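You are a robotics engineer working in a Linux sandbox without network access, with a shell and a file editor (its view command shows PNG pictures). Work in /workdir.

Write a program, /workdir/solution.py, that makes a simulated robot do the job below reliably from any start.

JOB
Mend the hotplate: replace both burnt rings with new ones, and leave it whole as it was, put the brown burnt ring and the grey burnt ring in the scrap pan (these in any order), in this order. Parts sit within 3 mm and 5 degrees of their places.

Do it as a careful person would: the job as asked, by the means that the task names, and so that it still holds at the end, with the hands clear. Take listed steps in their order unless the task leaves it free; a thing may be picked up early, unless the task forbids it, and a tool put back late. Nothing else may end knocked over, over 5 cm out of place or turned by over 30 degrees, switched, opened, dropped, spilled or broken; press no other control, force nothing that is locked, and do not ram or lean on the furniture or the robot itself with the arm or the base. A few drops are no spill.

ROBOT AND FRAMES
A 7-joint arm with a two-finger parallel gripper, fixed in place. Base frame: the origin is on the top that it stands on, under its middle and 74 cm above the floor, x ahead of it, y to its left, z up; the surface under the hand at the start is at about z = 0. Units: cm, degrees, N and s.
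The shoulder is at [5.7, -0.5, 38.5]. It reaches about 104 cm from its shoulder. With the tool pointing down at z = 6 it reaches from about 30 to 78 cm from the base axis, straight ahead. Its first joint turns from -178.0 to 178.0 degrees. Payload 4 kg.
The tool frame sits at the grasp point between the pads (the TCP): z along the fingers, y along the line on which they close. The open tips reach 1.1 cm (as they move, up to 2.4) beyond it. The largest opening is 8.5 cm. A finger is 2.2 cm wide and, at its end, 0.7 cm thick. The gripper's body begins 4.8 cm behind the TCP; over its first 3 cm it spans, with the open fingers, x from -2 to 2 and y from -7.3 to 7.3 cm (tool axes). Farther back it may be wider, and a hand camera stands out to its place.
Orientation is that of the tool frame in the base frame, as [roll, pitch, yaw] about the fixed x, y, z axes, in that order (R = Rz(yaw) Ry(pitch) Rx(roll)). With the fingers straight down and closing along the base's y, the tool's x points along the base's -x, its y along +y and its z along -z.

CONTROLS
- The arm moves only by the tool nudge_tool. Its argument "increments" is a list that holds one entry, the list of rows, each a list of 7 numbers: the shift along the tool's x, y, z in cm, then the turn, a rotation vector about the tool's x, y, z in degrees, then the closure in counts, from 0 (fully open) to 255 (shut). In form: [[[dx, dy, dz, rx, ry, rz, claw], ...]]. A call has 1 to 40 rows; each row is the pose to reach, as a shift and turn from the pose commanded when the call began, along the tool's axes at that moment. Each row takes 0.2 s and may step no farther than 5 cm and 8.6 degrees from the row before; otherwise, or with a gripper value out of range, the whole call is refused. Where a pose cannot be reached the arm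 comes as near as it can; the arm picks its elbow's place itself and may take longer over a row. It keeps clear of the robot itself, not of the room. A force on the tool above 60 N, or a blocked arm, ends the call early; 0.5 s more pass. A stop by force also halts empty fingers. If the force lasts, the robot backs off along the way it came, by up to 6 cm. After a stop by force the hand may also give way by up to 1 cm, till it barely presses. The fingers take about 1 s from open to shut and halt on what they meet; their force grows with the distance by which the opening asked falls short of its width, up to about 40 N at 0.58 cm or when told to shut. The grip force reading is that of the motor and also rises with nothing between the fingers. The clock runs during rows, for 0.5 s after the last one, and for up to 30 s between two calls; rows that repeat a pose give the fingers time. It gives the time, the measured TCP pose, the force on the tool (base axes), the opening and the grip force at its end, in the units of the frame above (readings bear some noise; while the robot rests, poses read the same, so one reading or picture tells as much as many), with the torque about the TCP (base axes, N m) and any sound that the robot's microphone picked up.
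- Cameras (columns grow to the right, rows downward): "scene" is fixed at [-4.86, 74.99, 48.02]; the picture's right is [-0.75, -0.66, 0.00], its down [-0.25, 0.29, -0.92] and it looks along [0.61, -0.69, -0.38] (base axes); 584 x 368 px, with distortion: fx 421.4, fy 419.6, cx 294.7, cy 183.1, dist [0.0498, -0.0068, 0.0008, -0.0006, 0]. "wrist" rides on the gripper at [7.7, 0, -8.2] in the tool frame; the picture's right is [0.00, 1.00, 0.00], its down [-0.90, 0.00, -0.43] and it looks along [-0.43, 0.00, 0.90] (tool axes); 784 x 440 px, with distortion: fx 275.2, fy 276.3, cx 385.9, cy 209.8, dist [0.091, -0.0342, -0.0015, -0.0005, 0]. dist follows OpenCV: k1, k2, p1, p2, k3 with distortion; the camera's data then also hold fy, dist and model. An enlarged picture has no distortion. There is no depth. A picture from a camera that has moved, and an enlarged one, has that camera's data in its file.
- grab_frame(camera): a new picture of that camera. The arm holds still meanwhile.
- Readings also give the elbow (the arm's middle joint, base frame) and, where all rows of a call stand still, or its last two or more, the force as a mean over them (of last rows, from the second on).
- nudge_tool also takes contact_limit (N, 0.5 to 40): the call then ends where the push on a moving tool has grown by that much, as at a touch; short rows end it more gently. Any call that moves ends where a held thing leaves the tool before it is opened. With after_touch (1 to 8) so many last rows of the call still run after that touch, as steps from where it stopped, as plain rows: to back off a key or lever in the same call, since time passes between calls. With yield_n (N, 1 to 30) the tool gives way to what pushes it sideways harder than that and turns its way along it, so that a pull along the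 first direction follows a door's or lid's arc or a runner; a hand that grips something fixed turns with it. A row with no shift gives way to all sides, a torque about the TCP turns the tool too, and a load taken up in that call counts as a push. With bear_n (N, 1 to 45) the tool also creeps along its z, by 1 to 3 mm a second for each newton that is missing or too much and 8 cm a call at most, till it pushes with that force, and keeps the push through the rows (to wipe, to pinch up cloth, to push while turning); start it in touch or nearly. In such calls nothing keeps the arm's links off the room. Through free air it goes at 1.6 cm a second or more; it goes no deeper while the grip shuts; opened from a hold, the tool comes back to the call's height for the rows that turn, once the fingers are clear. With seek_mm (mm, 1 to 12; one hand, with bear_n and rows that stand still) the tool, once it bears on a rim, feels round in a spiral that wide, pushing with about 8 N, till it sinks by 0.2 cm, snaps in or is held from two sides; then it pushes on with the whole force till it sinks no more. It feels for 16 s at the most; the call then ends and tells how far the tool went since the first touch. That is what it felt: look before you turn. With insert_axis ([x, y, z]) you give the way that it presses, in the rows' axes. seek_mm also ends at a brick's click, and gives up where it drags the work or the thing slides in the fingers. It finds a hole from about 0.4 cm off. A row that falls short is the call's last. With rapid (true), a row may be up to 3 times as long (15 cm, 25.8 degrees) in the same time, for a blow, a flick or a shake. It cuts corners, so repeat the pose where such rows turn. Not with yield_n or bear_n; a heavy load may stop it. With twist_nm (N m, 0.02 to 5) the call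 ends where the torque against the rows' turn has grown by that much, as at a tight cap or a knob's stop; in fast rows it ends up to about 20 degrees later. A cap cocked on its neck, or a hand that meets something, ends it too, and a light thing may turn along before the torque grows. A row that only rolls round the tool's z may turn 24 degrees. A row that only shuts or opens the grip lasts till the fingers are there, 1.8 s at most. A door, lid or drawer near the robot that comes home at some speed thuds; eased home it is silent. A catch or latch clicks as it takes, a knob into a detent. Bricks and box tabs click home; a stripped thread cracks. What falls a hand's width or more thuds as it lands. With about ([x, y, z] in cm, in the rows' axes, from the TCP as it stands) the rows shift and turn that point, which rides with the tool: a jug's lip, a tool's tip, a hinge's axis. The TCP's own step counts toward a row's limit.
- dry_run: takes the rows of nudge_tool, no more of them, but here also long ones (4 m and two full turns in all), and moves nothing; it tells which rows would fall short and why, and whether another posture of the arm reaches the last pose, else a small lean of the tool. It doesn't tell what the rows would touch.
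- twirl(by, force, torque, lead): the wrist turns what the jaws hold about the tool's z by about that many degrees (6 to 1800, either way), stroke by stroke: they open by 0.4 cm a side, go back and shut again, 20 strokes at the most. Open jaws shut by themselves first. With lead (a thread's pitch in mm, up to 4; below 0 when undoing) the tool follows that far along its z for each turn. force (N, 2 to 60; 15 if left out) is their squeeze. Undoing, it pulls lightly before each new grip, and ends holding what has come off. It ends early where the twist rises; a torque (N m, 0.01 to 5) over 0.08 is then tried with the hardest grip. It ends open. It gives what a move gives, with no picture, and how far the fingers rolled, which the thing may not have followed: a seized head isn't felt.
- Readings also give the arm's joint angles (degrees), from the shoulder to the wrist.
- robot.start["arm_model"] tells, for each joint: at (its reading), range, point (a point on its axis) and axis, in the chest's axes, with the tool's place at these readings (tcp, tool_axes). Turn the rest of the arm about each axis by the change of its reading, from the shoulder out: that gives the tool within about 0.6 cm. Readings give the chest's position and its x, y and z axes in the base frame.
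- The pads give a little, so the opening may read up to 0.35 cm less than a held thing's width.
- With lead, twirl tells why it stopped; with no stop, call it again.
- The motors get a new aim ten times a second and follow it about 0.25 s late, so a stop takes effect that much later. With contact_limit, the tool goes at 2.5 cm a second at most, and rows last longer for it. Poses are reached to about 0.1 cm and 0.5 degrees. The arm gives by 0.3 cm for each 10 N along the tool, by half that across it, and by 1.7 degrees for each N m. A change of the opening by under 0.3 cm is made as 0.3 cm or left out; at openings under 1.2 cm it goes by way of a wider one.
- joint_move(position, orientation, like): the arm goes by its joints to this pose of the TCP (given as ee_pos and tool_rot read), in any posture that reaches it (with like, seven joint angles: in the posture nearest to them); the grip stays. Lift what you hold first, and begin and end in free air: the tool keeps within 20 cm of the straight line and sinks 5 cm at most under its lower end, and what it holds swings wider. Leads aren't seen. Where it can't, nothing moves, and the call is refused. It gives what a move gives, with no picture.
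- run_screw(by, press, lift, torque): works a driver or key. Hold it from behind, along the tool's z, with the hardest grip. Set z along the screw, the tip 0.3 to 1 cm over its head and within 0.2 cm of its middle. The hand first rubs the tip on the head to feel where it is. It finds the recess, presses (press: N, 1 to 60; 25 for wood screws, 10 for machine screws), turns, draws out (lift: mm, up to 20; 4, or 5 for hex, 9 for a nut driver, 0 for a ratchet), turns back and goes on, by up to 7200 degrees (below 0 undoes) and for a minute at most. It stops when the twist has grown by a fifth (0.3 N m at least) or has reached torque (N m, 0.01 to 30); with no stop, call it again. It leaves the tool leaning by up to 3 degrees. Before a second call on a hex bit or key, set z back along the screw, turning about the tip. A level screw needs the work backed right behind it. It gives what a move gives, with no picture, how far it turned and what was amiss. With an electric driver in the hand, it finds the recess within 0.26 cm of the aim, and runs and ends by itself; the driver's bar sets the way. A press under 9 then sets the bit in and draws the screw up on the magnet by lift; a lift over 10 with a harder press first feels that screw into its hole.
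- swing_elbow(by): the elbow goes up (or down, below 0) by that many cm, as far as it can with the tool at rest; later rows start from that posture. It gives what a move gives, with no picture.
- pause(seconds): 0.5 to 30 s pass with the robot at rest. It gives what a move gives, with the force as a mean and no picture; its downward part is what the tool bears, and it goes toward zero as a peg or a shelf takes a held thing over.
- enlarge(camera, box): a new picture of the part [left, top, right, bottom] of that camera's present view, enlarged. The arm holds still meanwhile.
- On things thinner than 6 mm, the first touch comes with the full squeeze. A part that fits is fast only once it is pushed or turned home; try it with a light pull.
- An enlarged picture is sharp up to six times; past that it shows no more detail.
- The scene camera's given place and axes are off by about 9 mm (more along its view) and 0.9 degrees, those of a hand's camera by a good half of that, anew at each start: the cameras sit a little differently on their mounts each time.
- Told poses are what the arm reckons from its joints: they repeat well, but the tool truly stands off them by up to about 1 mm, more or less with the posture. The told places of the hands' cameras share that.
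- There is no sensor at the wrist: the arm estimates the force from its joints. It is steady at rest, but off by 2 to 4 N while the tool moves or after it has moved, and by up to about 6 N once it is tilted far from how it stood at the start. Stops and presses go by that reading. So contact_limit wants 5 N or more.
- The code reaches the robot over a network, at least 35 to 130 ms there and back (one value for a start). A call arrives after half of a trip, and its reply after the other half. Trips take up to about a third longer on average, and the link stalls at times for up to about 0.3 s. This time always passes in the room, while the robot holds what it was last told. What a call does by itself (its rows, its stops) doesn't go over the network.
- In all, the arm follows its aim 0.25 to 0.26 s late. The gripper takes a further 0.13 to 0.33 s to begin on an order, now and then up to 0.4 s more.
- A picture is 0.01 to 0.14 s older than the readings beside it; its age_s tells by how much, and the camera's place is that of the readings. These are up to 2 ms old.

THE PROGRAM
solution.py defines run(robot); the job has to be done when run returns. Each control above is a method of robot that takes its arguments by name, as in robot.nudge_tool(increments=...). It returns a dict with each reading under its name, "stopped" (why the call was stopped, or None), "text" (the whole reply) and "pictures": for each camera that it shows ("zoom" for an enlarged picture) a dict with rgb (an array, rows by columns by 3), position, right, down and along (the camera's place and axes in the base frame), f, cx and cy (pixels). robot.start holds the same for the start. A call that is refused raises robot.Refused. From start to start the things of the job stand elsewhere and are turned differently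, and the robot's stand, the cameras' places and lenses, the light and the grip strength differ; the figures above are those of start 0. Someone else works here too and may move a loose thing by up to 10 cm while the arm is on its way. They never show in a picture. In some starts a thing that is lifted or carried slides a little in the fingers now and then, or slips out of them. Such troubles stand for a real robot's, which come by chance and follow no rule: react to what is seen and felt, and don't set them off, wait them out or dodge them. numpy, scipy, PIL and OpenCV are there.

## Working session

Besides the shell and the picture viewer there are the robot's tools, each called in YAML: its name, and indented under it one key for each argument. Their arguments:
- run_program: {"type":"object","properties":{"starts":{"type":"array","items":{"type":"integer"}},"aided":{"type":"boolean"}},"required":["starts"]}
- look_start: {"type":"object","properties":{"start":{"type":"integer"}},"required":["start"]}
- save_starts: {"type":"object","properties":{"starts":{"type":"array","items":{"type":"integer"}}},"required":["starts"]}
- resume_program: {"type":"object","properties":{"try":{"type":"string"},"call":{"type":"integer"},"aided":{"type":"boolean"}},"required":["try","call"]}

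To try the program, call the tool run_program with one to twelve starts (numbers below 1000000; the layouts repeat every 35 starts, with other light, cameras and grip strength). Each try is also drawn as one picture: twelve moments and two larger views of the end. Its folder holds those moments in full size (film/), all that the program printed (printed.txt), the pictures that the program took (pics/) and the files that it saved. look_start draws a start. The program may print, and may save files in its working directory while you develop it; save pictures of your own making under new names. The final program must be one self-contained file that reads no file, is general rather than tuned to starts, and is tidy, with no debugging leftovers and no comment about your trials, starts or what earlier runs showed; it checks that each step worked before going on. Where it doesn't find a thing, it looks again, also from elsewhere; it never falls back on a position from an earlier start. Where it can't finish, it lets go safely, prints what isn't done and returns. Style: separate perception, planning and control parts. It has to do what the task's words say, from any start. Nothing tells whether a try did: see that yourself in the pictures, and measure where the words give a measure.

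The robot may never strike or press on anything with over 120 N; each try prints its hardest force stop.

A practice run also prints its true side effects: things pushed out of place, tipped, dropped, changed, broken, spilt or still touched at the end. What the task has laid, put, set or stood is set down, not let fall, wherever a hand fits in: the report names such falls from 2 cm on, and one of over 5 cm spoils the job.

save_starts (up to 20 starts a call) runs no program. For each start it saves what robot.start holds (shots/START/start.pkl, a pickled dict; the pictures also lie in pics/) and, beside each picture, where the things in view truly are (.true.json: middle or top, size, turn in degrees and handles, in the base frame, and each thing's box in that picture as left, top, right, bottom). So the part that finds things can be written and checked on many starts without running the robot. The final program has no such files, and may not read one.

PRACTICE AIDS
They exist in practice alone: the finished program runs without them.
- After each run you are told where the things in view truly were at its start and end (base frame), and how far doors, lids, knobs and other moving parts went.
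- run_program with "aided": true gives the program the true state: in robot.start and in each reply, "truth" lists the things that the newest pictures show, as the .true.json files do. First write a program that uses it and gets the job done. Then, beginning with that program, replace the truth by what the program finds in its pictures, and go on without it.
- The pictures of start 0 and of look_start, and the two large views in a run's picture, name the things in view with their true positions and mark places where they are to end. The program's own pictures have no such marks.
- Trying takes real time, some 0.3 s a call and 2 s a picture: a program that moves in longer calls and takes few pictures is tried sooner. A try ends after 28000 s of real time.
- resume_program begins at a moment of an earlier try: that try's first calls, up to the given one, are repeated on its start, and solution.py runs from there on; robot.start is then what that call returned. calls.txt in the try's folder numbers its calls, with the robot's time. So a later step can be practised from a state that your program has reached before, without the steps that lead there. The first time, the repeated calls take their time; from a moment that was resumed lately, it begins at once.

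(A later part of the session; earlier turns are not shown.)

```bash
cd /workdir; ls; ls src dev runs; cat src/00_head.py src/10_shapes.py
```

```text
dev
pics
runs
shots
solution.py
src
start0
tab.py
dev:
geo.py
kin0.py
ld.py
lib0.py
mont.py
mounts.pkl
t1.py
t2.py
t3.py
t4.py
t5.py
t6.py

runs:
002_start1
004_start0
005_start0
006_start0
007_start0
007_start13
007_start18

src:
00_head.py
10_shapes.py
20_fit.py
30_find.py
40_plan.py
"""Mend a two-burner hotplate, then put its burnt rings in the scrap pan.

Each burner is a stack of ring, cap and grate.  Burner by burner, the grate is
rested crosswise on its neighbour, the cap in a corner of the tray and the burnt
ring on the bench; a new ring goes on with its notch round the igniter, and cap
and grate go back.  When the hotplate is whole, the burnt rings go into the pan.

Parts: geometry, shapes, perception, planning, control, the job.
Units: cm, degrees, N.  Poses are 4 x 4 matrices in the robot's base frame.
"""
import itertools
from collections import namedtuple

import cv2
import numpy as np
from scipy.optimize import least_squares
from scipy.spatial.transform import Rotation

# ----------------------------------------------------------------------------
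# Geometry
# ----------------------------------------------------------------------------

X, Y, Z = np.eye(3)


def pose(place=(0, 0, 0), yaw=0.0, axes=None):
    """A pose from a place and either a turn about z or a rotation matrix."""
    result = np.eye(4)
    c, s = np.cos(np.radians(yaw)), np.sin(np.radians(yaw))
    result[:3, :3] = [[c, -s, 0], [s, c, 0], [0, 0, 1]] if axes is None else axes
    result[:3, 3] = place
    return result


def twist(step):
    """A pose from a shift and a rotation vector, six numbers in all."""
    turn = cv2.Rodrigues(np.radians(np.asarray(step[3:], float)))[0]
    return pose(step[:3], axes=turn)


def untwist(frame):
    return np.r_[frame[:3, 3], Rotation.from_matrix(frame[:3, :3]).as_rotvec(degrees=True)]


def inverse(frame):
    return pose(-frame[:3, :3].T @ frame[:3, 3], axes=frame[:3, :3].T)


def mapped(frame, points):
    return np.asarray(points, float) @ frame[:3, :3].T + frame[:3, 3]


def shifted(frame, by):
    return pose(frame[:3, 3] + by, axes=frame[:3, :3])


def at_height(frame, z):
    return pose([frame[0, 3], frame[1, 3], z], axes=frame[:3, :3])


def yaw_of(frame):
    return np.degrees(np.arctan2(frame[1, 0], frame[0, 0]))


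def tilt_of(frame):
    return np.degrees(np.arccos(np.clip(frame[2, 2], -1, 1)))


def wrap(angle, period=360.0):
    return (angle + period / 2) % period - period / 2


def apart(a, b):
    """The level distance between two poses."""
    return float(np.linalg.norm(a[:2, 3] - b[:2, 3]))


def unit(vectors):
    return vectors / (np.linalg.norm(vectors, axis=-1, keepdims=True) + 1e-12)


def heading(angles):
    a = np.radians(angles)
    return np.stack([np.cos(a), np.sin(a), np.zeros_like(a)], axis=-1)


def hand_pose(place, yaw, lean=0.0):
    """The tool pointing down, its camera side towards yaw, its fingers leaning that way."""
    return pose(place, yaw) @ twist([0, 0, 0, 0, -lean, 0]) @ np.diag([1.0, -1, -1, 1])


class Solid:
    """A box, or an upright cylinder (a tube, given a bore), in its own frame."""

    def __init__(self, frame, half, is_round=False, bore=0.0):
        self.frame, self.half = frame, np.asarray(half, float)
        self.is_round, self.bore = is_round, bore

    @classmethod
    def box(cls, low, high):
        low, high = np.minimum(low, high), np.maximum(low, high)
        return cls(pose((low + high) / 2), (high - low) / 2)

    @classmethod
    def cylinder(cls, radius, low, high, at=(0, 0), bore=0.0):
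        return cls(pose([*at, (low + high) / 2]), [radius, radius, (high - low) / 2], True, bore)

    def moved(self, frame):
        return Solid(frame @ self.frame, self.half, self.is_round, self.bore)

    def local(self, points):
        return (points - self.frame[:3, 3]) @ self.frame[:3, :3]

    def distance(self, points):
        """Signed distance of the points from the surface."""
        p = self.local(points)
        if self.is_round:
            radius = np.hypot(p[..., 0], p[..., 1])
            side = radius - self.half[0]
            if self.bore:
                side = np.maximum(side, self.bore - radius)
            over = np.stack([side, np.abs(p[..., 2]) - self.half[2]], axis=-1)
        else:
            over = np.abs(p) - self.half
        return np.linalg.norm(np.maximum(over, 0), axis=-1) + np.minimum(over.max(axis=-1), 0)

    def hides(self, points, eye):
        """Whether the solid lies between each point and the eye."""
        p = self.local(points)
        ray = self.local(eye) - p
        ray[np.abs(ray) < 1e-9] = 1e-9
        a, b = (-self.half - p) / ray, (self.half - p) / ray
        enter = np.maximum(np.minimum(a, b).max(axis=1), 0)
        leave = np.minimum(np.maximum(a, b).min(axis=1), 1)
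        hit = leave > enter
        if self.is_round:
            def radius(t):
                return np.linalg.norm(p[:, :2] + t[:, None] * ray[:, :2], axis=1)
            nearest = -(p[:, :2] * ray[:, :2]).sum(1) / (ray[:, :2] ** 2).sum(1)
            hit &= radius(np.minimum(np.maximum(nearest, enter), leave)) < self.half[0]
            hit &= np.maximum(radius(enter), radius(leave)) > self.bore
        return hit


def placed(solids, frame):
    return [solid.moved(frame) for solid in solids]


# ----------------------------------------------------------------------------
# Shapes of the parts, the hotplate and the hand
# ----------------------------------------------------------------------------
# The hotplate's frame lies on the bench midway between the burners, with x to
# its front and y along it.  A part's frame lies in the middle of its underside;
# a ring's x points to its notch.

BURNER_OFFSETS = (-10.0, 10.0)
BODY_LOW, BODY_HIGH = (-13.0, -20.0, 0.0), (11.0, 20.0, 8.5)
TRAY_Z, LIP_Z, TRAY_HALF = 8.5, 9.12, 8.2
SEAT_RADIUS, SEAT_Z, BOSS_RADIUS, BOSS_Z = 3.1, 9.9, 1.6, 10.6
IGNITER_X, IGNITER_RADIUS, IGNITER_Z = 2.65, 0.27, 11.1
RING_RADIUS, RING_BORE, RING_HEIGHT = 2.6, 1.7, 1.6
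NOTCH_X, NOTCH_HALF = 2.15, 0.54
CAP_RADIUS, CAP_SPIGOT, CAP_HEIGHT = 2.9, 0.6, 1.5
CAP_SEAT_Z = SEAT_Z + RING_HEIGHT - CAP_SPIGOT
GRATE_HALF, GRATE_HEIGHT, FRAME_TOP, BAR_WIDTH, BAR_HEIGHT = 8.0, 5.5, 5.1, 0.72, 0.8
SPOKE_START, SPOKE_WIDTH, SPOKE_HEIGHT, LEG_WIDTH = 1.25, 0.7, 1.2, 0.8
STACKED_Z = TRAY_Z + 0.9
PAN_HALF, PAN_HEIGHT, PAN_FLOOR, PAN_WALL = (8.0, 5.5), 3.0, 0.4, 0.3
CHAMFER = 0.1
CAMERA_PLACE = (7.7, 0.0, -8.2)

DARK, ANY, BRIGHT = 1, 0, -1


class Shape:
    """An outline to look for and the solids that make up the body.

    The outline is a list of sweeps.  A sweep is a row of places along an edge, each with the
    edge's direction, the side that is outside, and the corners of the cross-section there,
    of which the one that stands out farthest is the edge that a camera sees.
    """

    def __init__(self):
        self.sweeps, self.solids = [], []

    def line(self, start, end, outside, shade, corners=((0, 0, 0),), spacing=0.5):
        start, end = np.asarray(start, float), np.asarray(end, float)
        count = max(int(np.linalg.norm(end - start) / spacing + 0.37), 2)
        places = start + np.outer((np.arange(count) + 0.5) / count, end - start)
        self.sweeps.append((places[:, None] + np.asarray(corners, float),
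                            np.tile(unit(end - start), (count, 1)),
                            np.tile(np.asarray(outside, float), (count, 1)), shade))

    def circle(self, corners, sign, shade, gap=0.0, step=5.0):
        angles = np.arange(-180 + step / 2, 180, step)
        radial = heading(angles[np.abs(angles) >= gap])
        corners = np.asarray(corners, float)
        self.sweeps.append((radial[:, None] * corners[:, :1] + Z * corners[:, 1:],
                            np.cross(Z, radial), sign * radial, shade))

    def bar(self, start, end, across, width, height):
        start, end = np.asarray(start, float), np.asarray(end, float)
        along = unit(end - start)
        up = np.cross(along, across)
        corners = [s * (width / 2 - c) * across + t * (height / 2 - CHAMFER + c) * up
                   for s in (-1, 1) for t in (-1, 1) for c in (0, CHAMFER)]
        for sign in (-1, 1):
            self.line(start + 0.3 * along, end - 0.3 * along, sign * across, DARK, corners)
        frame = pose((start + end) / 2, axes=np.array([along, across, up]).T)
        self.solids.append(Solid(frame, [np.linalg.norm(end - start) / 2, width / 2, height / 2]))

    def add(self, other, frame):
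        turn = frame[:3, :3].T
        self.sweeps += [(mapped(frame, corners), along @ turn, outside @ turn, shade)
                        for corners, along, outside, shade in other.sweeps]
        self.solids += placed(other.solids, frame)
        return self

    def outline(self, eye):
        """Points, directions, outward directions and shades of the edges seen from the eye."""
        rows = []
        for corners, along, outside, shade in self.sweeps:
            outward = unit(np.cross(along, corners.mean(axis=1) - eye))
            outward *= np.where((outward * outside).sum(axis=1) < 0, -1, 1)[:, None]
            pick = (corners * outward[:, None]).sum(axis=2).argmax(axis=1)
            rows.append((corners[np.arange(len(pick)), pick], along, outward,
                         np.full(len(pick), shade)))
        return [np.concatenate(column) for column in zip(*rows)]


def grate_shape():
    quarter = Shape()
    middle, z = GRATE_HALF - BAR_WIDTH / 2, FRAME_TOP - BAR_HEIGHT / 2
    quarter.bar([middle, -GRATE_HALF, z], [middle, GRATE_HALF, z], X, BAR_WIDTH, BAR_HEIGHT)
    z = GRATE_HEIGHT - SPOKE_HEIGHT / 2
    quarter.bar([SPOKE_START, 0, z], [middle, 0, z], Y, SPOKE_WIDTH, SPOKE_HEIGHT)
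    quarter.solids.append(Solid(pose([middle, middle, (FRAME_TOP - BAR_HEIGHT) / 2]),
                                [LEG_WIDTH / 2, LEG_WIDTH / 2, (FRAME_TOP - BAR_HEIGHT) / 2]))
    shape = Shape()
    for yaw in range(0, 360, 90):
        shape.add(quarter, pose(yaw=yaw))
    return shape


def cap_shape():
    shape = Shape()
    shape.circle([(CAP_RADIUS - CHAMFER, CAP_HEIGHT), (CAP_RADIUS, CAP_HEIGHT - CHAMFER),
                  (CAP_RADIUS, CAP_SPIGOT + CHAMFER), (CAP_RADIUS - CHAMFER, CAP_SPIGOT)], 1, DARK)
    shape.solids.append(Solid.cylinder(CAP_RADIUS, CAP_SPIGOT, CAP_HEIGHT))
    return shape


def ring_shape(notched=True):
    """The edges of a ring's top face."""
    shape = Shape()
    top, low = RING_HEIGHT, RING_HEIGHT - CHAMFER
    shape.circle([(RING_RADIUS - CHAMFER, top), (RING_RADIUS, low)], 1, ANY, 15 * notched)
    shape.circle([(RING_BORE + CHAMFER, top), (RING_BORE, low)], -1, ANY, step=7.5)
    if notched:
        shape.line([NOTCH_X, -0.4, top], [NOTCH_X, 0.4, top], X, ANY, spacing=0.1)
        for y in (-NOTCH_HALF, NOTCH_HALF):
            shape.line([NOTCH_X + 0.08, y, top], [RING_RADIUS - 0.15, y, top],
                       -np.sign(y) * Y, ANY, spacing=0.04)
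    return shape


def tray_shape():
    """The inner edge of a tray's lip, about its burner's axis."""
    side = Shape()
    side.line([TRAY_HALF, 0.5 - TRAY_HALF, LIP_Z], [TRAY_HALF, TRAY_HALF - 0.5, LIP_Z], X, DARK)
    shape = Shape()
    for yaw in range(0, 360, 90):
        shape.add(side, pose(yaw=yaw))
    return shape


def burner_shape():
    """A bare burner: the rim of its seat and the dark mouth of its boss."""
    shape = Shape()
    shape.circle([(SEAT_RADIUS - 0.15, SEAT_Z), (SEAT_RADIUS - 0.1, SEAT_Z - 0.05)], 1, BRIGHT)
    shape.circle([(1.22, BOSS_Z)], 1, DARK, step=10)
    return shape


def body_shape():
    """The front and back edges of the hotplate's top, which lie unequally far from the trays."""
    shape = Shape()
    for x, sign in ((BODY_LOW[0], -1), (BODY_HIGH[0], 1)):
        shape.line([x - 0.15 * sign, -18, TRAY_Z - 0.1], [x - 0.15 * sign, 18, TRAY_Z - 0.1],
                   sign * X, ANY)
    return shape


def hotplate_shape(grates=True):
    shape = Shape()
    for y in BURNER_OFFSETS:
        shape.add(tray_shape(), pose([0, y, 0]))
        if grates:
            shape.add(grate_shape(), pose([0, y, TRAY_Z]))
            shape.solids.append(Solid.cylinder(CAP_RADIUS, TRAY_Z, CAP_SEAT_Z + CAP_HEIGHT, (0, y)))
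    return shape


def pan_shape():
    """The pan's rim and walls."""
    shape = Shape()
    for along, across, length, width in ((X, Y, *PAN_HALF), (Y, X, *PAN_HALF[::-1])):
        for out in (across, -across):
            shape.line(width * out - (length - 1.2) * along, width * out + (length - 1.2) * along,
                       out, ANY, corners=(0.2 * Z, PAN_HEIGHT * Z))
            shape.solids.append(Solid.box(width * out - length * along, (width - PAN_WALL) * out
                                          + length * along + PAN_HEIGHT * Z))
    return shape


def hotplate_solids():
    """Body, knobs, lips and burners, and a guard for the leaflet and the board behind them."""
    solids = [Solid.box(BODY_LOW, BODY_HIGH),
              Solid(twist([-22.5, 0, 12.5, 0, -25, 0]), [2.0, 45.0, 15.0]),
              Solid.box([-60, -70, 0], [-44, 70, 37])]
    for y in BURNER_OFFSETS:
        lip = [Solid.box([TRAY_HALF, -TRAY_HALF - 0.5, TRAY_Z], [TRAY_HALF + 0.5, TRAY_HALF, LIP_Z])]
        for yaw in range(0, 360, 90):
            solids += placed(lip, pose([0, y, 0], yaw))
        solids += [Solid.box([BODY_HIGH[0], y - 2.2, 2.3], [BODY_HIGH[0] + 3.2, y + 2.2, 6.7]),
                   Solid.cylinder(SEAT_RADIUS, TRAY_Z, SEAT_Z, (0, y)),
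                   Solid.cylinder(BOSS_RADIUS, SEAT_Z, BOSS_Z, (0, y)),
                   Solid.cylinder(IGNITER_RADIUS, SEAT_Z, IGNITER_Z, (IGNITER_X, y))]
    return solids


def stand_solids():
    """The robot's foot, plate, post and column."""
    return [Solid.cylinder(10.5, 0, 6.5), Solid.box([-10, -16, 6], [12.3, 20, 10.3]),
            Solid.cylinder(3.2, 10, 130, (-5.5, 14.5)), Solid.cylinder(5.5, 10, 45, (6, 0))]


def tip_depth(opening):
    """How far the finger tips reach beyond the grasp point; they swing on 5.7 cm links."""
    return np.sqrt(5.715 ** 2 - (opening / 2 - 0.6) ** 2) - 3.3


def hand_solids(opening):
    """Fingers, links, body and cameras in the tool's frame."""
    tip, pad = tip_depth(opening), opening / 2
    solids = []
    for s in (-1, 1):
        solids += [Solid.box([-1.1, s * pad, tip - 1.0], [1.1, s * (pad + 0.9), tip]),
                   Solid.box([-1.1, s * pad, tip - 3.8], [1.1, s * (pad + 1.5), tip - 1.0]),
                   Solid.box([-1.9, s * (pad - 0.3), tip - 6.0], [1.9, s * (pad + 3.1), tip - 3.7])]
    wide = max(pad + 3.1, 6.4)
    return solids + [Solid.box([-2.0, -wide, -9.0], [2.0, wide, -4.4]),
                     Solid.cylinder(4.0, -27.0, -7.0),
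                     Solid.box([-5.5, -2.0, -11.5], [-3.0, 2.0, -6.0]),
                     Solid.box([3.0, -1.7, -11.5], [10.4, 1.7, -6.4]),
                     Solid.box([3.0, -4.7, -15.5], [7.8, 4.7, -11.5])]


# A kind of part: its shape and bulk, the opening of the fingers on it and on the way to it,
# the height of the finger tips over its underside, and the turn after which it looks the same.
Kind = namedtuple("Kind", "name shape solids width opening tip period")

RING_SOLIDS = [Solid.cylinder(RING_RADIUS, 0, RING_HEIGHT, bore=RING_BORE)]
NEW_RING = Kind("new ring", ring_shape(), RING_SOLIDS, 5.2, 7.0, 0.3, 360)
BURNT_RING = NEW_RING._replace(name="burnt ring")
CAP = Kind("cap", cap_shape(), cap_shape().solids, 5.8, 7.4, 0.3, 0)
GRATE = Kind("grate", grate_shape(), grate_shape().solids, 3.17, 5.5, 4.35, 90)
PLAIN_RING, PAN, TRAY, BURNER = ring_shape(False), pan_shape(), tray_shape(), burner_shape()
```

```bash
cd /workdir; cat src/20_fit.py src/30_find.py
```

```text
# ----------------------------------------------------------------------------
# Perception: pictures, and fitting shapes to their edges
# ----------------------------------------------------------------------------

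Fit = namedtuple("Fit", "pose support seen")


class View:
    """A picture with its camera, and the solids that are known to block the view."""

    def __init__(self, picture, mount=None, blockers=()):
        self.rgb = np.asarray(picture["rgb"])[..., :3].astype(np.float32)
        self.smooth = cv2.GaussianBlur(self.rgb, (0, 0), 0.8)
        axes = np.array([picture["right"], picture["down"], picture["along"]], float).T
        self.told = pose(picture["position"], axes=Rotation.from_matrix(axes).as_matrix())
        self.mount = np.eye(4) if mount is None else mount
        self.focal = np.array([picture["f"], picture.get("fy") or picture["f"]], float)
        self.middle = np.array([picture["cx"], picture["cy"]], float)
        dist = picture.get("dist")
        self.dist = np.zeros(5) if dist is None else np.asarray(dist, float)
        self.size = np.array(self.rgb.shape[1::-1])
        self.blockers = list(blockers)

    @property
    def camera(self):
        return self.told @ self.mount

    def project(self, points, camera=None):
        """Pixels of the points; those outside the lens's field land far off the picture."""
        p = mapped(inverse(self.camera if camera is None else camera), points)
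        depth = np.maximum(p[..., 2], 1e-3)
        x, y = p[..., 0] / depth, p[..., 1] / depth
        r2 = np.minimum(x * x + y * y, 2.6)
        k1, k2, p1, p2, k3 = self.dist
        gain = 1 + r2 * (k1 + r2 * (k2 + r2 * k3))
        u = x * gain + 2 * p1 * x * y + p2 * (r2 + 2 * x * x)
        v = y * gain + 2 * p2 * x * y + p1 * (r2 + 2 * y * y)
        return np.where((r2 < 2.6)[..., None], np.stack([u, v], -1) * self.focal + self.middle, -1e4)

    def sees(self, points, solids=(), border=3):
        """Which points lie in the picture with nothing in front of them."""
        pixels = self.project(points)
        free = ((pixels > border) & (pixels < self.size - 1 - border)).all(axis=1)
        eye = self.camera[:3, 3]
        for solid in itertools.chain(self.blockers, solids):
            if free.any():
                free[free] = ~solid.hides(points[free], eye)
        return free

    def sample(self, pixels):
        grid = np.ascontiguousarray(pixels.reshape(len(pixels), -1, 2), np.float32)
        colours = cv2.remap(self.smooth, grid, None, cv2.INTER_LINEAR,
                            borderMode=cv2.BORDER_REPLICATE)
        return colours.reshape(*pixels.shape[:-1], 3)

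    def colours(self, points, solids=()):
        """The colours of those of the points that can be seen."""
        points = points[self.sees(points, solids)]
        return self.sample(self.project(points)) if len(points) else np.zeros((0, 3))

    def plan_view(self, middle, half, height, scale):
        """The level plane at that height as seen from above: colours, mask and the cells' places."""
        ticks = np.arange(-half, half + 1e-6, 1 / scale)
        x, y = np.meshgrid(middle[0] + ticks, middle[1] + ticks)
        places = np.stack([x, y, np.full_like(x, height)], axis=-1)
        mask = self.sees(places.reshape(-1, 3), border=1).reshape(x.shape)
        return self.sample(self.project(places)), mask, places

    def pixels_per_cm(self, place):
        return self.focal[0] / max(np.linalg.norm(place - self.camera[:3, 3]), 1.0)


class EdgeScan:
    """The contrast across a shape's expected edges in one view, at a range of offsets."""

    STEP = 0.5
    CLEAR = 0.025

    def __init__(self, view, shape, frame, reach, solids=()):
        eye = mapped(inverse(frame), view.camera[:3, 3])
        local, along, outward, shade = shape.outline(eye)
        turn = frame[:3, :3].T
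        points, along, outward = mapped(frame, local), along @ turn, outward @ turn
        keep = view.sees(points + 0.12 * outward, placed(shape.solids, frame) + list(solids))
        self.view, self.local, self.seen = view, local[keep], keep.mean()
        self.offsets = np.arange(-np.ceil(reach) - 1, np.ceil(reach) + 1.1, self.STEP)
        points, along, outward, shade = points[keep], along[keep], outward[keep], shade[keep]
        self.pixels = view.project(points)
        tangent = unit(view.project(points + 0.02 * along) - self.pixels)
        normal = tangent[:, ::-1] * [1, -1]
        side = ((view.project(points + 0.02 * outward) - self.pixels) * normal).sum(axis=1)
        self.normals = normal * np.where(side < 0, -1, 1)[:, None]
        self.contrast = np.zeros((0, len(self.offsets)))
        if len(points):
            line = self.pixels[:, None] + self.offsets[:, None] * self.normals[:, None]
            profile = np.mean([view.sample(line + t * tangent[:, None])
                               for t in (-2.4, -1.2, 0, 1.2, 2.4)], axis=0)
            slope = np.gradient(np.sqrt(profile + 6), self.STEP, axis=1) / 6
            self.contrast = np.where(shade[:, None] == 0, np.sqrt((slope ** 2).mean(axis=2)),
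                                     np.maximum(shade[:, None] * slope.mean(axis=2), 0))

    def common_shift(self, reach):
        """Each edge's offset under the one shift of the picture that suits all of them best."""
        ticks = np.linspace(-reach, reach, 2 * int(min(reach, 16)) + 1)
        shifts = np.array([s for s in itertools.product(ticks, ticks) if np.hypot(*s) <= reach])
        offsets = self.normals @ shifts.T
        cells = np.rint((offsets - self.offsets[0]) / self.STEP).astype(int)
        votes = np.tanh(self.contrast / (3 * self.CLEAR)).astype(np.float32)
        votes = cv2.GaussianBlur(votes, (0, 0), sigmaX=max(1.0, reach / 10), sigmaY=0.01)
        return offsets[:, np.take_along_axis(votes, cells, axis=1).sum(axis=0).argmax()]

    def edges(self, expected, window):
        """The offset and the contrast of the edge that each point finds near the expected offset."""
        c = self.contrast
        peak = np.zeros_like(c)
        peak[:, 1:-1] = c[:, 1:-1] * ((c[:, 1:-1] >= c[:, :-2]) & (c[:, 1:-1] > c[:, 2:]))
        miss = (self.offsets - np.reshape(expected, (-1, 1))) / window
        best = (np.sqrt(peak) * np.exp(-miss ** 2) * (np.abs(miss) <= 1)).argmax(axis=1)
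        rows, best = np.arange(len(c)), np.clip(best, 1, c.shape[1] - 2)
        before, here, after = (c[rows, best + k] for k in (-1, 0, 1))
        fine = np.clip((before - after) / (2 * (before - 2 * here + after) - 1e-9), -1, 1)
        offset = self.offsets[best] + fine * self.STEP
        return offset, peak[rows, best] * (np.abs(offset - expected) <= window)


def fit_shape(views, shape, frame, play, reach=0.6, solids=(), mount_play=None):
    """Move a shape until its outline lies on the edges in the views.

    play is the expected error of the pose (shift and turn in the shape's own axes; 0 holds
    that freedom fixed) and reach how far off, in cm, its edges may be at first.  With
    mount_play the camera's place on its mount is fitted too, and the views are updated.
    """
    play = np.r_[play, np.zeros(6) if mount_play is None else mount_play]
    free = play > 0
    first, first_mount = frame, views[0].mount

    def unpack(x):
        step = np.zeros(12)
        step[free] = x * play[free]
        return first @ twist(step[:6]), first_mount @ twist(step[6:])

    def residuals(x, matches):
        trial, mount = unpack(x)
        rows = [weight * ((scan.view.project(mapped(trial, scan.local), scan.view.told @ mount)
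                           - scan.pixels) * scan.normals).sum(axis=1) - weight * offset
                for scan, offset, weight in matches]
        return np.concatenate(rows + [0.5 * x])

    x = np.zeros(free.sum())
    for stage, window in enumerate((0.25, 0.25, 0.15, 0.1, 0.1)):
        matches = []
        for view in views:
            scale = view.pixels_per_cm(frame[:3, 3])
            span = max(window * scale, 2.0)
            search = (reach, reach / 2, 0, 0, 0)[stage] * scale
            scan = EdgeScan(view, shape, frame, search + span, solids)
            if len(scan.local) >= 8:
                expected = scan.common_shift(search) if search >= 1 else 0.0
                offset, contrast = scan.edges(expected, span)
                weight = np.tanh(contrast / (2 * scan.CLEAR)) / max(0.25 * span, 0.6)
                matches.append((scan, offset, weight))
        if not matches:
            return Fit(frame, 0.0, 0.0)
        x = least_squares(residuals, x, args=(matches,), loss="cauchy", max_nfev=12,
                          f_scale=3.0 if stage < 2 else 1.0).x
        frame, mount = unpack(x)
        if mount_play is not None:
            for view in views:
                view.mount = mount
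    return judge_shape(views, shape, frame, solids)


def judge_shape(views, shape, frame, solids=()):
    """The share of a shape's visible outline that the views bear out, and the share visible."""
    found, seen = [], []
    for view in views:
        span = max(0.08 * view.pixels_per_cm(frame[:3, 3]), 1.3)
        scan = EdgeScan(view, shape, frame, span, solids)
        found.append(scan.edges(0.0, span)[1] > scan.CLEAR)
        seen.append(scan.seen)
    found = np.concatenate(found)
    return Fit(frame, float(found.mean()) if len(found) >= 8 else 0.0, float(max(seen)))


# ----------------------------------------------------------------------------
# Perception: finding things
# ----------------------------------------------------------------------------

def brightness(colours):
    return np.log(colours.mean(axis=-1) + 8)


def redness(colours):
    return np.log((colours[..., 0] + 8) / (colours[..., 1] + 8))


def yellowness(colours):
    return np.log((colours[..., 1] + 8) / (colours[..., 2] + 8))


def peaks(score, spacing, least, count):
    """The cells of the highest separate peaks, best first."""
    top = cv2.dilate(score, np.ones((2 * spacing + 1, 2 * spacing + 1), np.uint8))
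    rows, columns = np.nonzero((score >= top) & (score > least))
    order = np.argsort(-score[rows, columns])[:count]
    return list(zip(rows[order], columns[order]))


def match_pattern(view, middle, half, height, feature, pattern, radius):
    """The poses on the bench at which a pattern of high (1) and low (-1) values fits best."""
    scale = 1.5
    colours, mask, places = view.plan_view(middle, half, height, scale)
    mask = mask.astype(np.float32)
    image = feature(colours).astype(np.float32) * mask
    ticks = np.arange(-int(radius * scale), int(radius * scale) + 1) / scale
    x, y = np.meshgrid(ticks, ticks)
    best, best_yaw = np.full(mask.shape, -1, np.float32), np.zeros(mask.shape)

    def total(values, kernel):
        return cv2.filter2D(values, -1, kernel, borderType=cv2.BORDER_CONSTANT)

    for yaw in range(0, 180, 5):
        c, s, _ = heading(yaw)
        signs = pattern(c * x + s * y, c * y - s * x).astype(np.float32)
        area = np.abs(signs)
        count = np.maximum(total(mask, area), 1)
        mean, mean_sign = total(image, area) / count, total(mask, signs) / count
        spread = np.maximum(total(image * image, area) / count - mean ** 2, 0) + 0.01
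        score = (total(image, signs) / count - mean * mean_sign) / np.sqrt(
            spread * np.maximum(1 - mean_sign ** 2, 0.2))
        score *= np.clip(count / area.sum() / 0.8, 0, 1) ** 2
        best_yaw[score > best] = yaw
        best = np.maximum(best, score)
    return [(float(best[cell]), pose([*places[cell][:2], 0], best_yaw[cell]))
            for cell in peaks(best, int(6 * scale), 0.4, 3)]


def hotplate_pattern(x, y):
    """Two dark trays in a bright top."""
    from_tray = np.maximum(np.abs(x), np.abs(np.abs(y) - BURNER_OFFSETS[1]))
    top = (np.abs(x) < BODY_HIGH[0]) & (np.abs(y) < BODY_HIGH[1])
    return 1.0 * (top & (from_tray > TRAY_HALF + 0.3)) - (from_tray < TRAY_HALF - 0.7)


def pan_pattern(x, y):
    """A red oblong with nothing red round it."""
    outside = np.maximum(np.abs(x) - PAN_HALF[0], np.abs(y) - PAN_HALF[1])
    return 1.0 * (outside < 0) - ((outside > 1) & (outside < 4))


def find_hotplate(view, middle, half):
    """The hotplate's rough pose, which may be wrong by a half turn, or None."""
    shape = hotplate_shape()
    fits = [fit_shape([view], shape, frame, [2, 2, 0, 0, 0, 4], reach=2.0)
            for score, frame in match_pattern(view, middle, half, LIP_Z, brightness,
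                                              hotplate_pattern, 24) if score > 0.45]
    fits = [fit for fit in fits if fit.support > 0.5 and fit.seen > 0.3]
    return max(fits, key=lambda fit: fit.support).pose if fits else None


def face_front(views, hotplate):
    """Of a pose and its half turn, the one that has the broad steel margin at the back."""
    shape, scores = hotplate_shape(), []
    strip = np.array([[x, y, TRAY_Z] for x in (-11.7, -12.3) for y in range(-17, 18)])
    steel = strip + 2.0 * X
    options = [hotplate, hotplate @ pose(yaw=180)]
    for frame in options:
        solids, misses = placed(shape.solids, frame), []
        for view in views:
            both = view.sees(mapped(frame, strip), solids) & view.sees(mapped(frame, steel), solids)
            if both.any():
                outer, inner = (view.colours(mapped(frame, p[both])) for p in (strip, steel))
                misses.append(np.abs(np.log((outer + 8) / (inner + 8))).max(axis=1))
        scores.append(np.median(np.concatenate(misses)) if misses else 0.2)
    return options[int(np.argmin(scores))]


def find_pan(view, middle, half, solids=()):
    """The pose of the scrap pan, or None."""
    for score, frame in match_pattern(view, middle, half, PAN_HEIGHT / 2, redness, pan_pattern, 16):
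        fit = fit_shape([view], PAN, frame, [1, 1, 0, 0, 0, 5], reach=1.5, solids=solids)
        if score > 0.55 and fit.support > 0.65 and fit.seen > 0.4:
            return fit.pose
    return None


def find_circles(view, middle, half, height, radii, solids=()):
    """The likeliest places at that height for concentric circles of these radii."""
    scale = float(np.clip(view.pixels_per_cm(np.r_[middle[:2], height]), 4, 6))
    colours, mask, places = view.plan_view(middle, half, height, scale)
    image = cv2.GaussianBlur(np.sqrt(colours + 6), (0, 0), 0.6)
    gx, gy = cv2.Sobel(image, -1, 1, 0) / 8, cv2.Sobel(image, -1, 0, 1) / 8
    xx, yy, xy = (gx * gx).mean(axis=2), (gy * gy).mean(axis=2), (gx * gy).mean(axis=2)
    gain = cv2.erode(mask.astype(np.uint8), None) / (xx + yy + 0.15 ** 2)
    ticks = np.arange(-int(3.5 * scale), int(3.5 * scale) + 1) / scale
    x, y = np.meshgrid(ticks, ticks)
    band = sum(np.exp(-((np.hypot(x, y) - radius) / 0.15) ** 2) for radius in radii)
    angle = 2 * np.arctan2(y, x)
    score = sum(cv2.filter2D((gain * part).astype(np.float32), -1, band * wave / band.sum(),
                             borderType=cv2.BORDER_CONSTANT)
                for part, wave in ((xx - yy, np.cos(angle)), (2 * xy, np.sin(angle))))
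    found = [places[cell] for cell in peaks(score, int(1.5 * scale), 0.25, 8)]
    return [place for place in found if view.sees(place[None], solids)[0]]


def notch_angle(views, frame, solids=()):
    """The turn from a ring's x to its notch, and how clearly the notch stands out."""
    angles = np.arange(0, 360, 2)
    marks = []
    for view in views:
        def band(radius):
            points = mapped(frame, radius * heading(angles) + RING_HEIGHT * Z)
            colours = np.sqrt(view.sample(view.project(points)) + 6)
            colours[~view.sees(points, solids)] = np.nan
            return sum(np.roll(colours, k, axis=0) for k in (-1, 0, 1)) / 3
        rim, face = (band(NOTCH_X + 0.13) + band(NOTCH_X + 0.25)) / 2, band(NOTCH_X - 0.17)
        step = np.nan_to_num(np.linalg.norm(rim - face, axis=1))
        inside = sum(np.roll(step, k) for k in range(-5, 6)) / 11
        beside = sum(np.roll(step, k) + np.roll(step, -k) for k in range(9, 14)) / 10
        marks.append(inside - beside)
    mark = np.mean(marks, axis=0)
    return float(angles[mark.argmax()]), float(mark.max())


def fit_part(views, kind, frame, play, reach, solids=()):
    """Fit a part near a pose; a ring's turn is then taken from its notch."""
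    play = np.array(play, float)
    if kind is GRATE:
        return fit_shape(views, kind.shape, frame, play, reach, solids)
    play[5] = 0
    fit = fit_shape(views, CAP.shape if kind is CAP else PLAIN_RING, frame, play, reach, solids)
    if kind is not NEW_RING or fit.support < 0.5:
        return fit
    turn, _ = notch_angle(views, fit.pose, solids)
    play[5] = 5
    return fit_shape(views, kind.shape, fit.pose @ pose(yaw=turn), play, 0.1, solids)


def round_kind(view, frame, solids=()):
    """Which kind of round part a fitted pose shows, by the colours of its top, or None."""
    def colours(radius, z):
        return view.colours(mapped(frame, radius * heading(np.arange(0, 360, 10)) + z * Z), solids)
    face = colours(2.1, RING_HEIGHT)
    if len(face) < 8:
        return None
    face = np.median(face, axis=0)
    brass = yellowness(face) > 0.55 and yellowness(face) > 1.4 * redness(face)
    return NEW_RING if brass else BURNT_RING


def is_sound(kind, fit):
    return fit.support > (0.55 if kind is GRATE else 0.7) and fit.seen > 0.35


def find_round(view, kind, middle, half, level, solids=()):
    """The poses of the rings or caps of that kind that lie on a level, within a square."""
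    top, radii = ((CAP_HEIGHT, [CAP_RADIUS]) if kind is CAP
                  else (RING_HEIGHT, [RING_RADIUS, RING_BORE + CHAMFER]))
    found = []
    for place in find_circles(view, middle, half, level + top - 0.05, radii, solids):
        fit = fit_part([view], kind, pose([*place[:2], level]), [0.5, 0.5, 0, 0, 0, 0], 0.4, solids)
        if is_sound(kind, fit) and (kind is CAP or round_kind(view, fit.pose, solids) is kind):
            found.append(fit.pose)
    return found


def bench_share(views, place, radius, solids):
    """How much of a disc at the bench's height has the bench's wood colour in some view."""
    ticks = np.linspace(-radius, radius, 11)
    points = np.array([[place[0] + x, place[1] + y, 0] for x in ticks for y in ticks
                       if np.hypot(x, y) <= radius])
    wood, other = np.zeros(len(points), bool), np.zeros(len(points), bool)
    for view, colour in views:
        free = view.sees(points, solids)
        if free.any():
            seen = view.sample(view.project(points[free]))
            like = ((np.abs(yellowness(seen) - yellowness(colour)) < 0.13)
                    & (np.abs(redness(seen) - redness(colour)) < 0.2))
            wood[free] |= like
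            other[free] |= ~like
    return float(wood.mean())


def bench_colour(view, hotplate, solids):
    """The usual colour of the bench beside the hotplate, or None where too little shows."""
    points = np.array([[x, y, 0] for x in range(-12, 19, 2) for y in range(-40, 41, 2)
                       if x > 13 or abs(y) > 22])
    colours = view.colours(mapped(hotplate, points), solids)
    return np.median(colours, axis=0) if len(colours) > 20 else None
```

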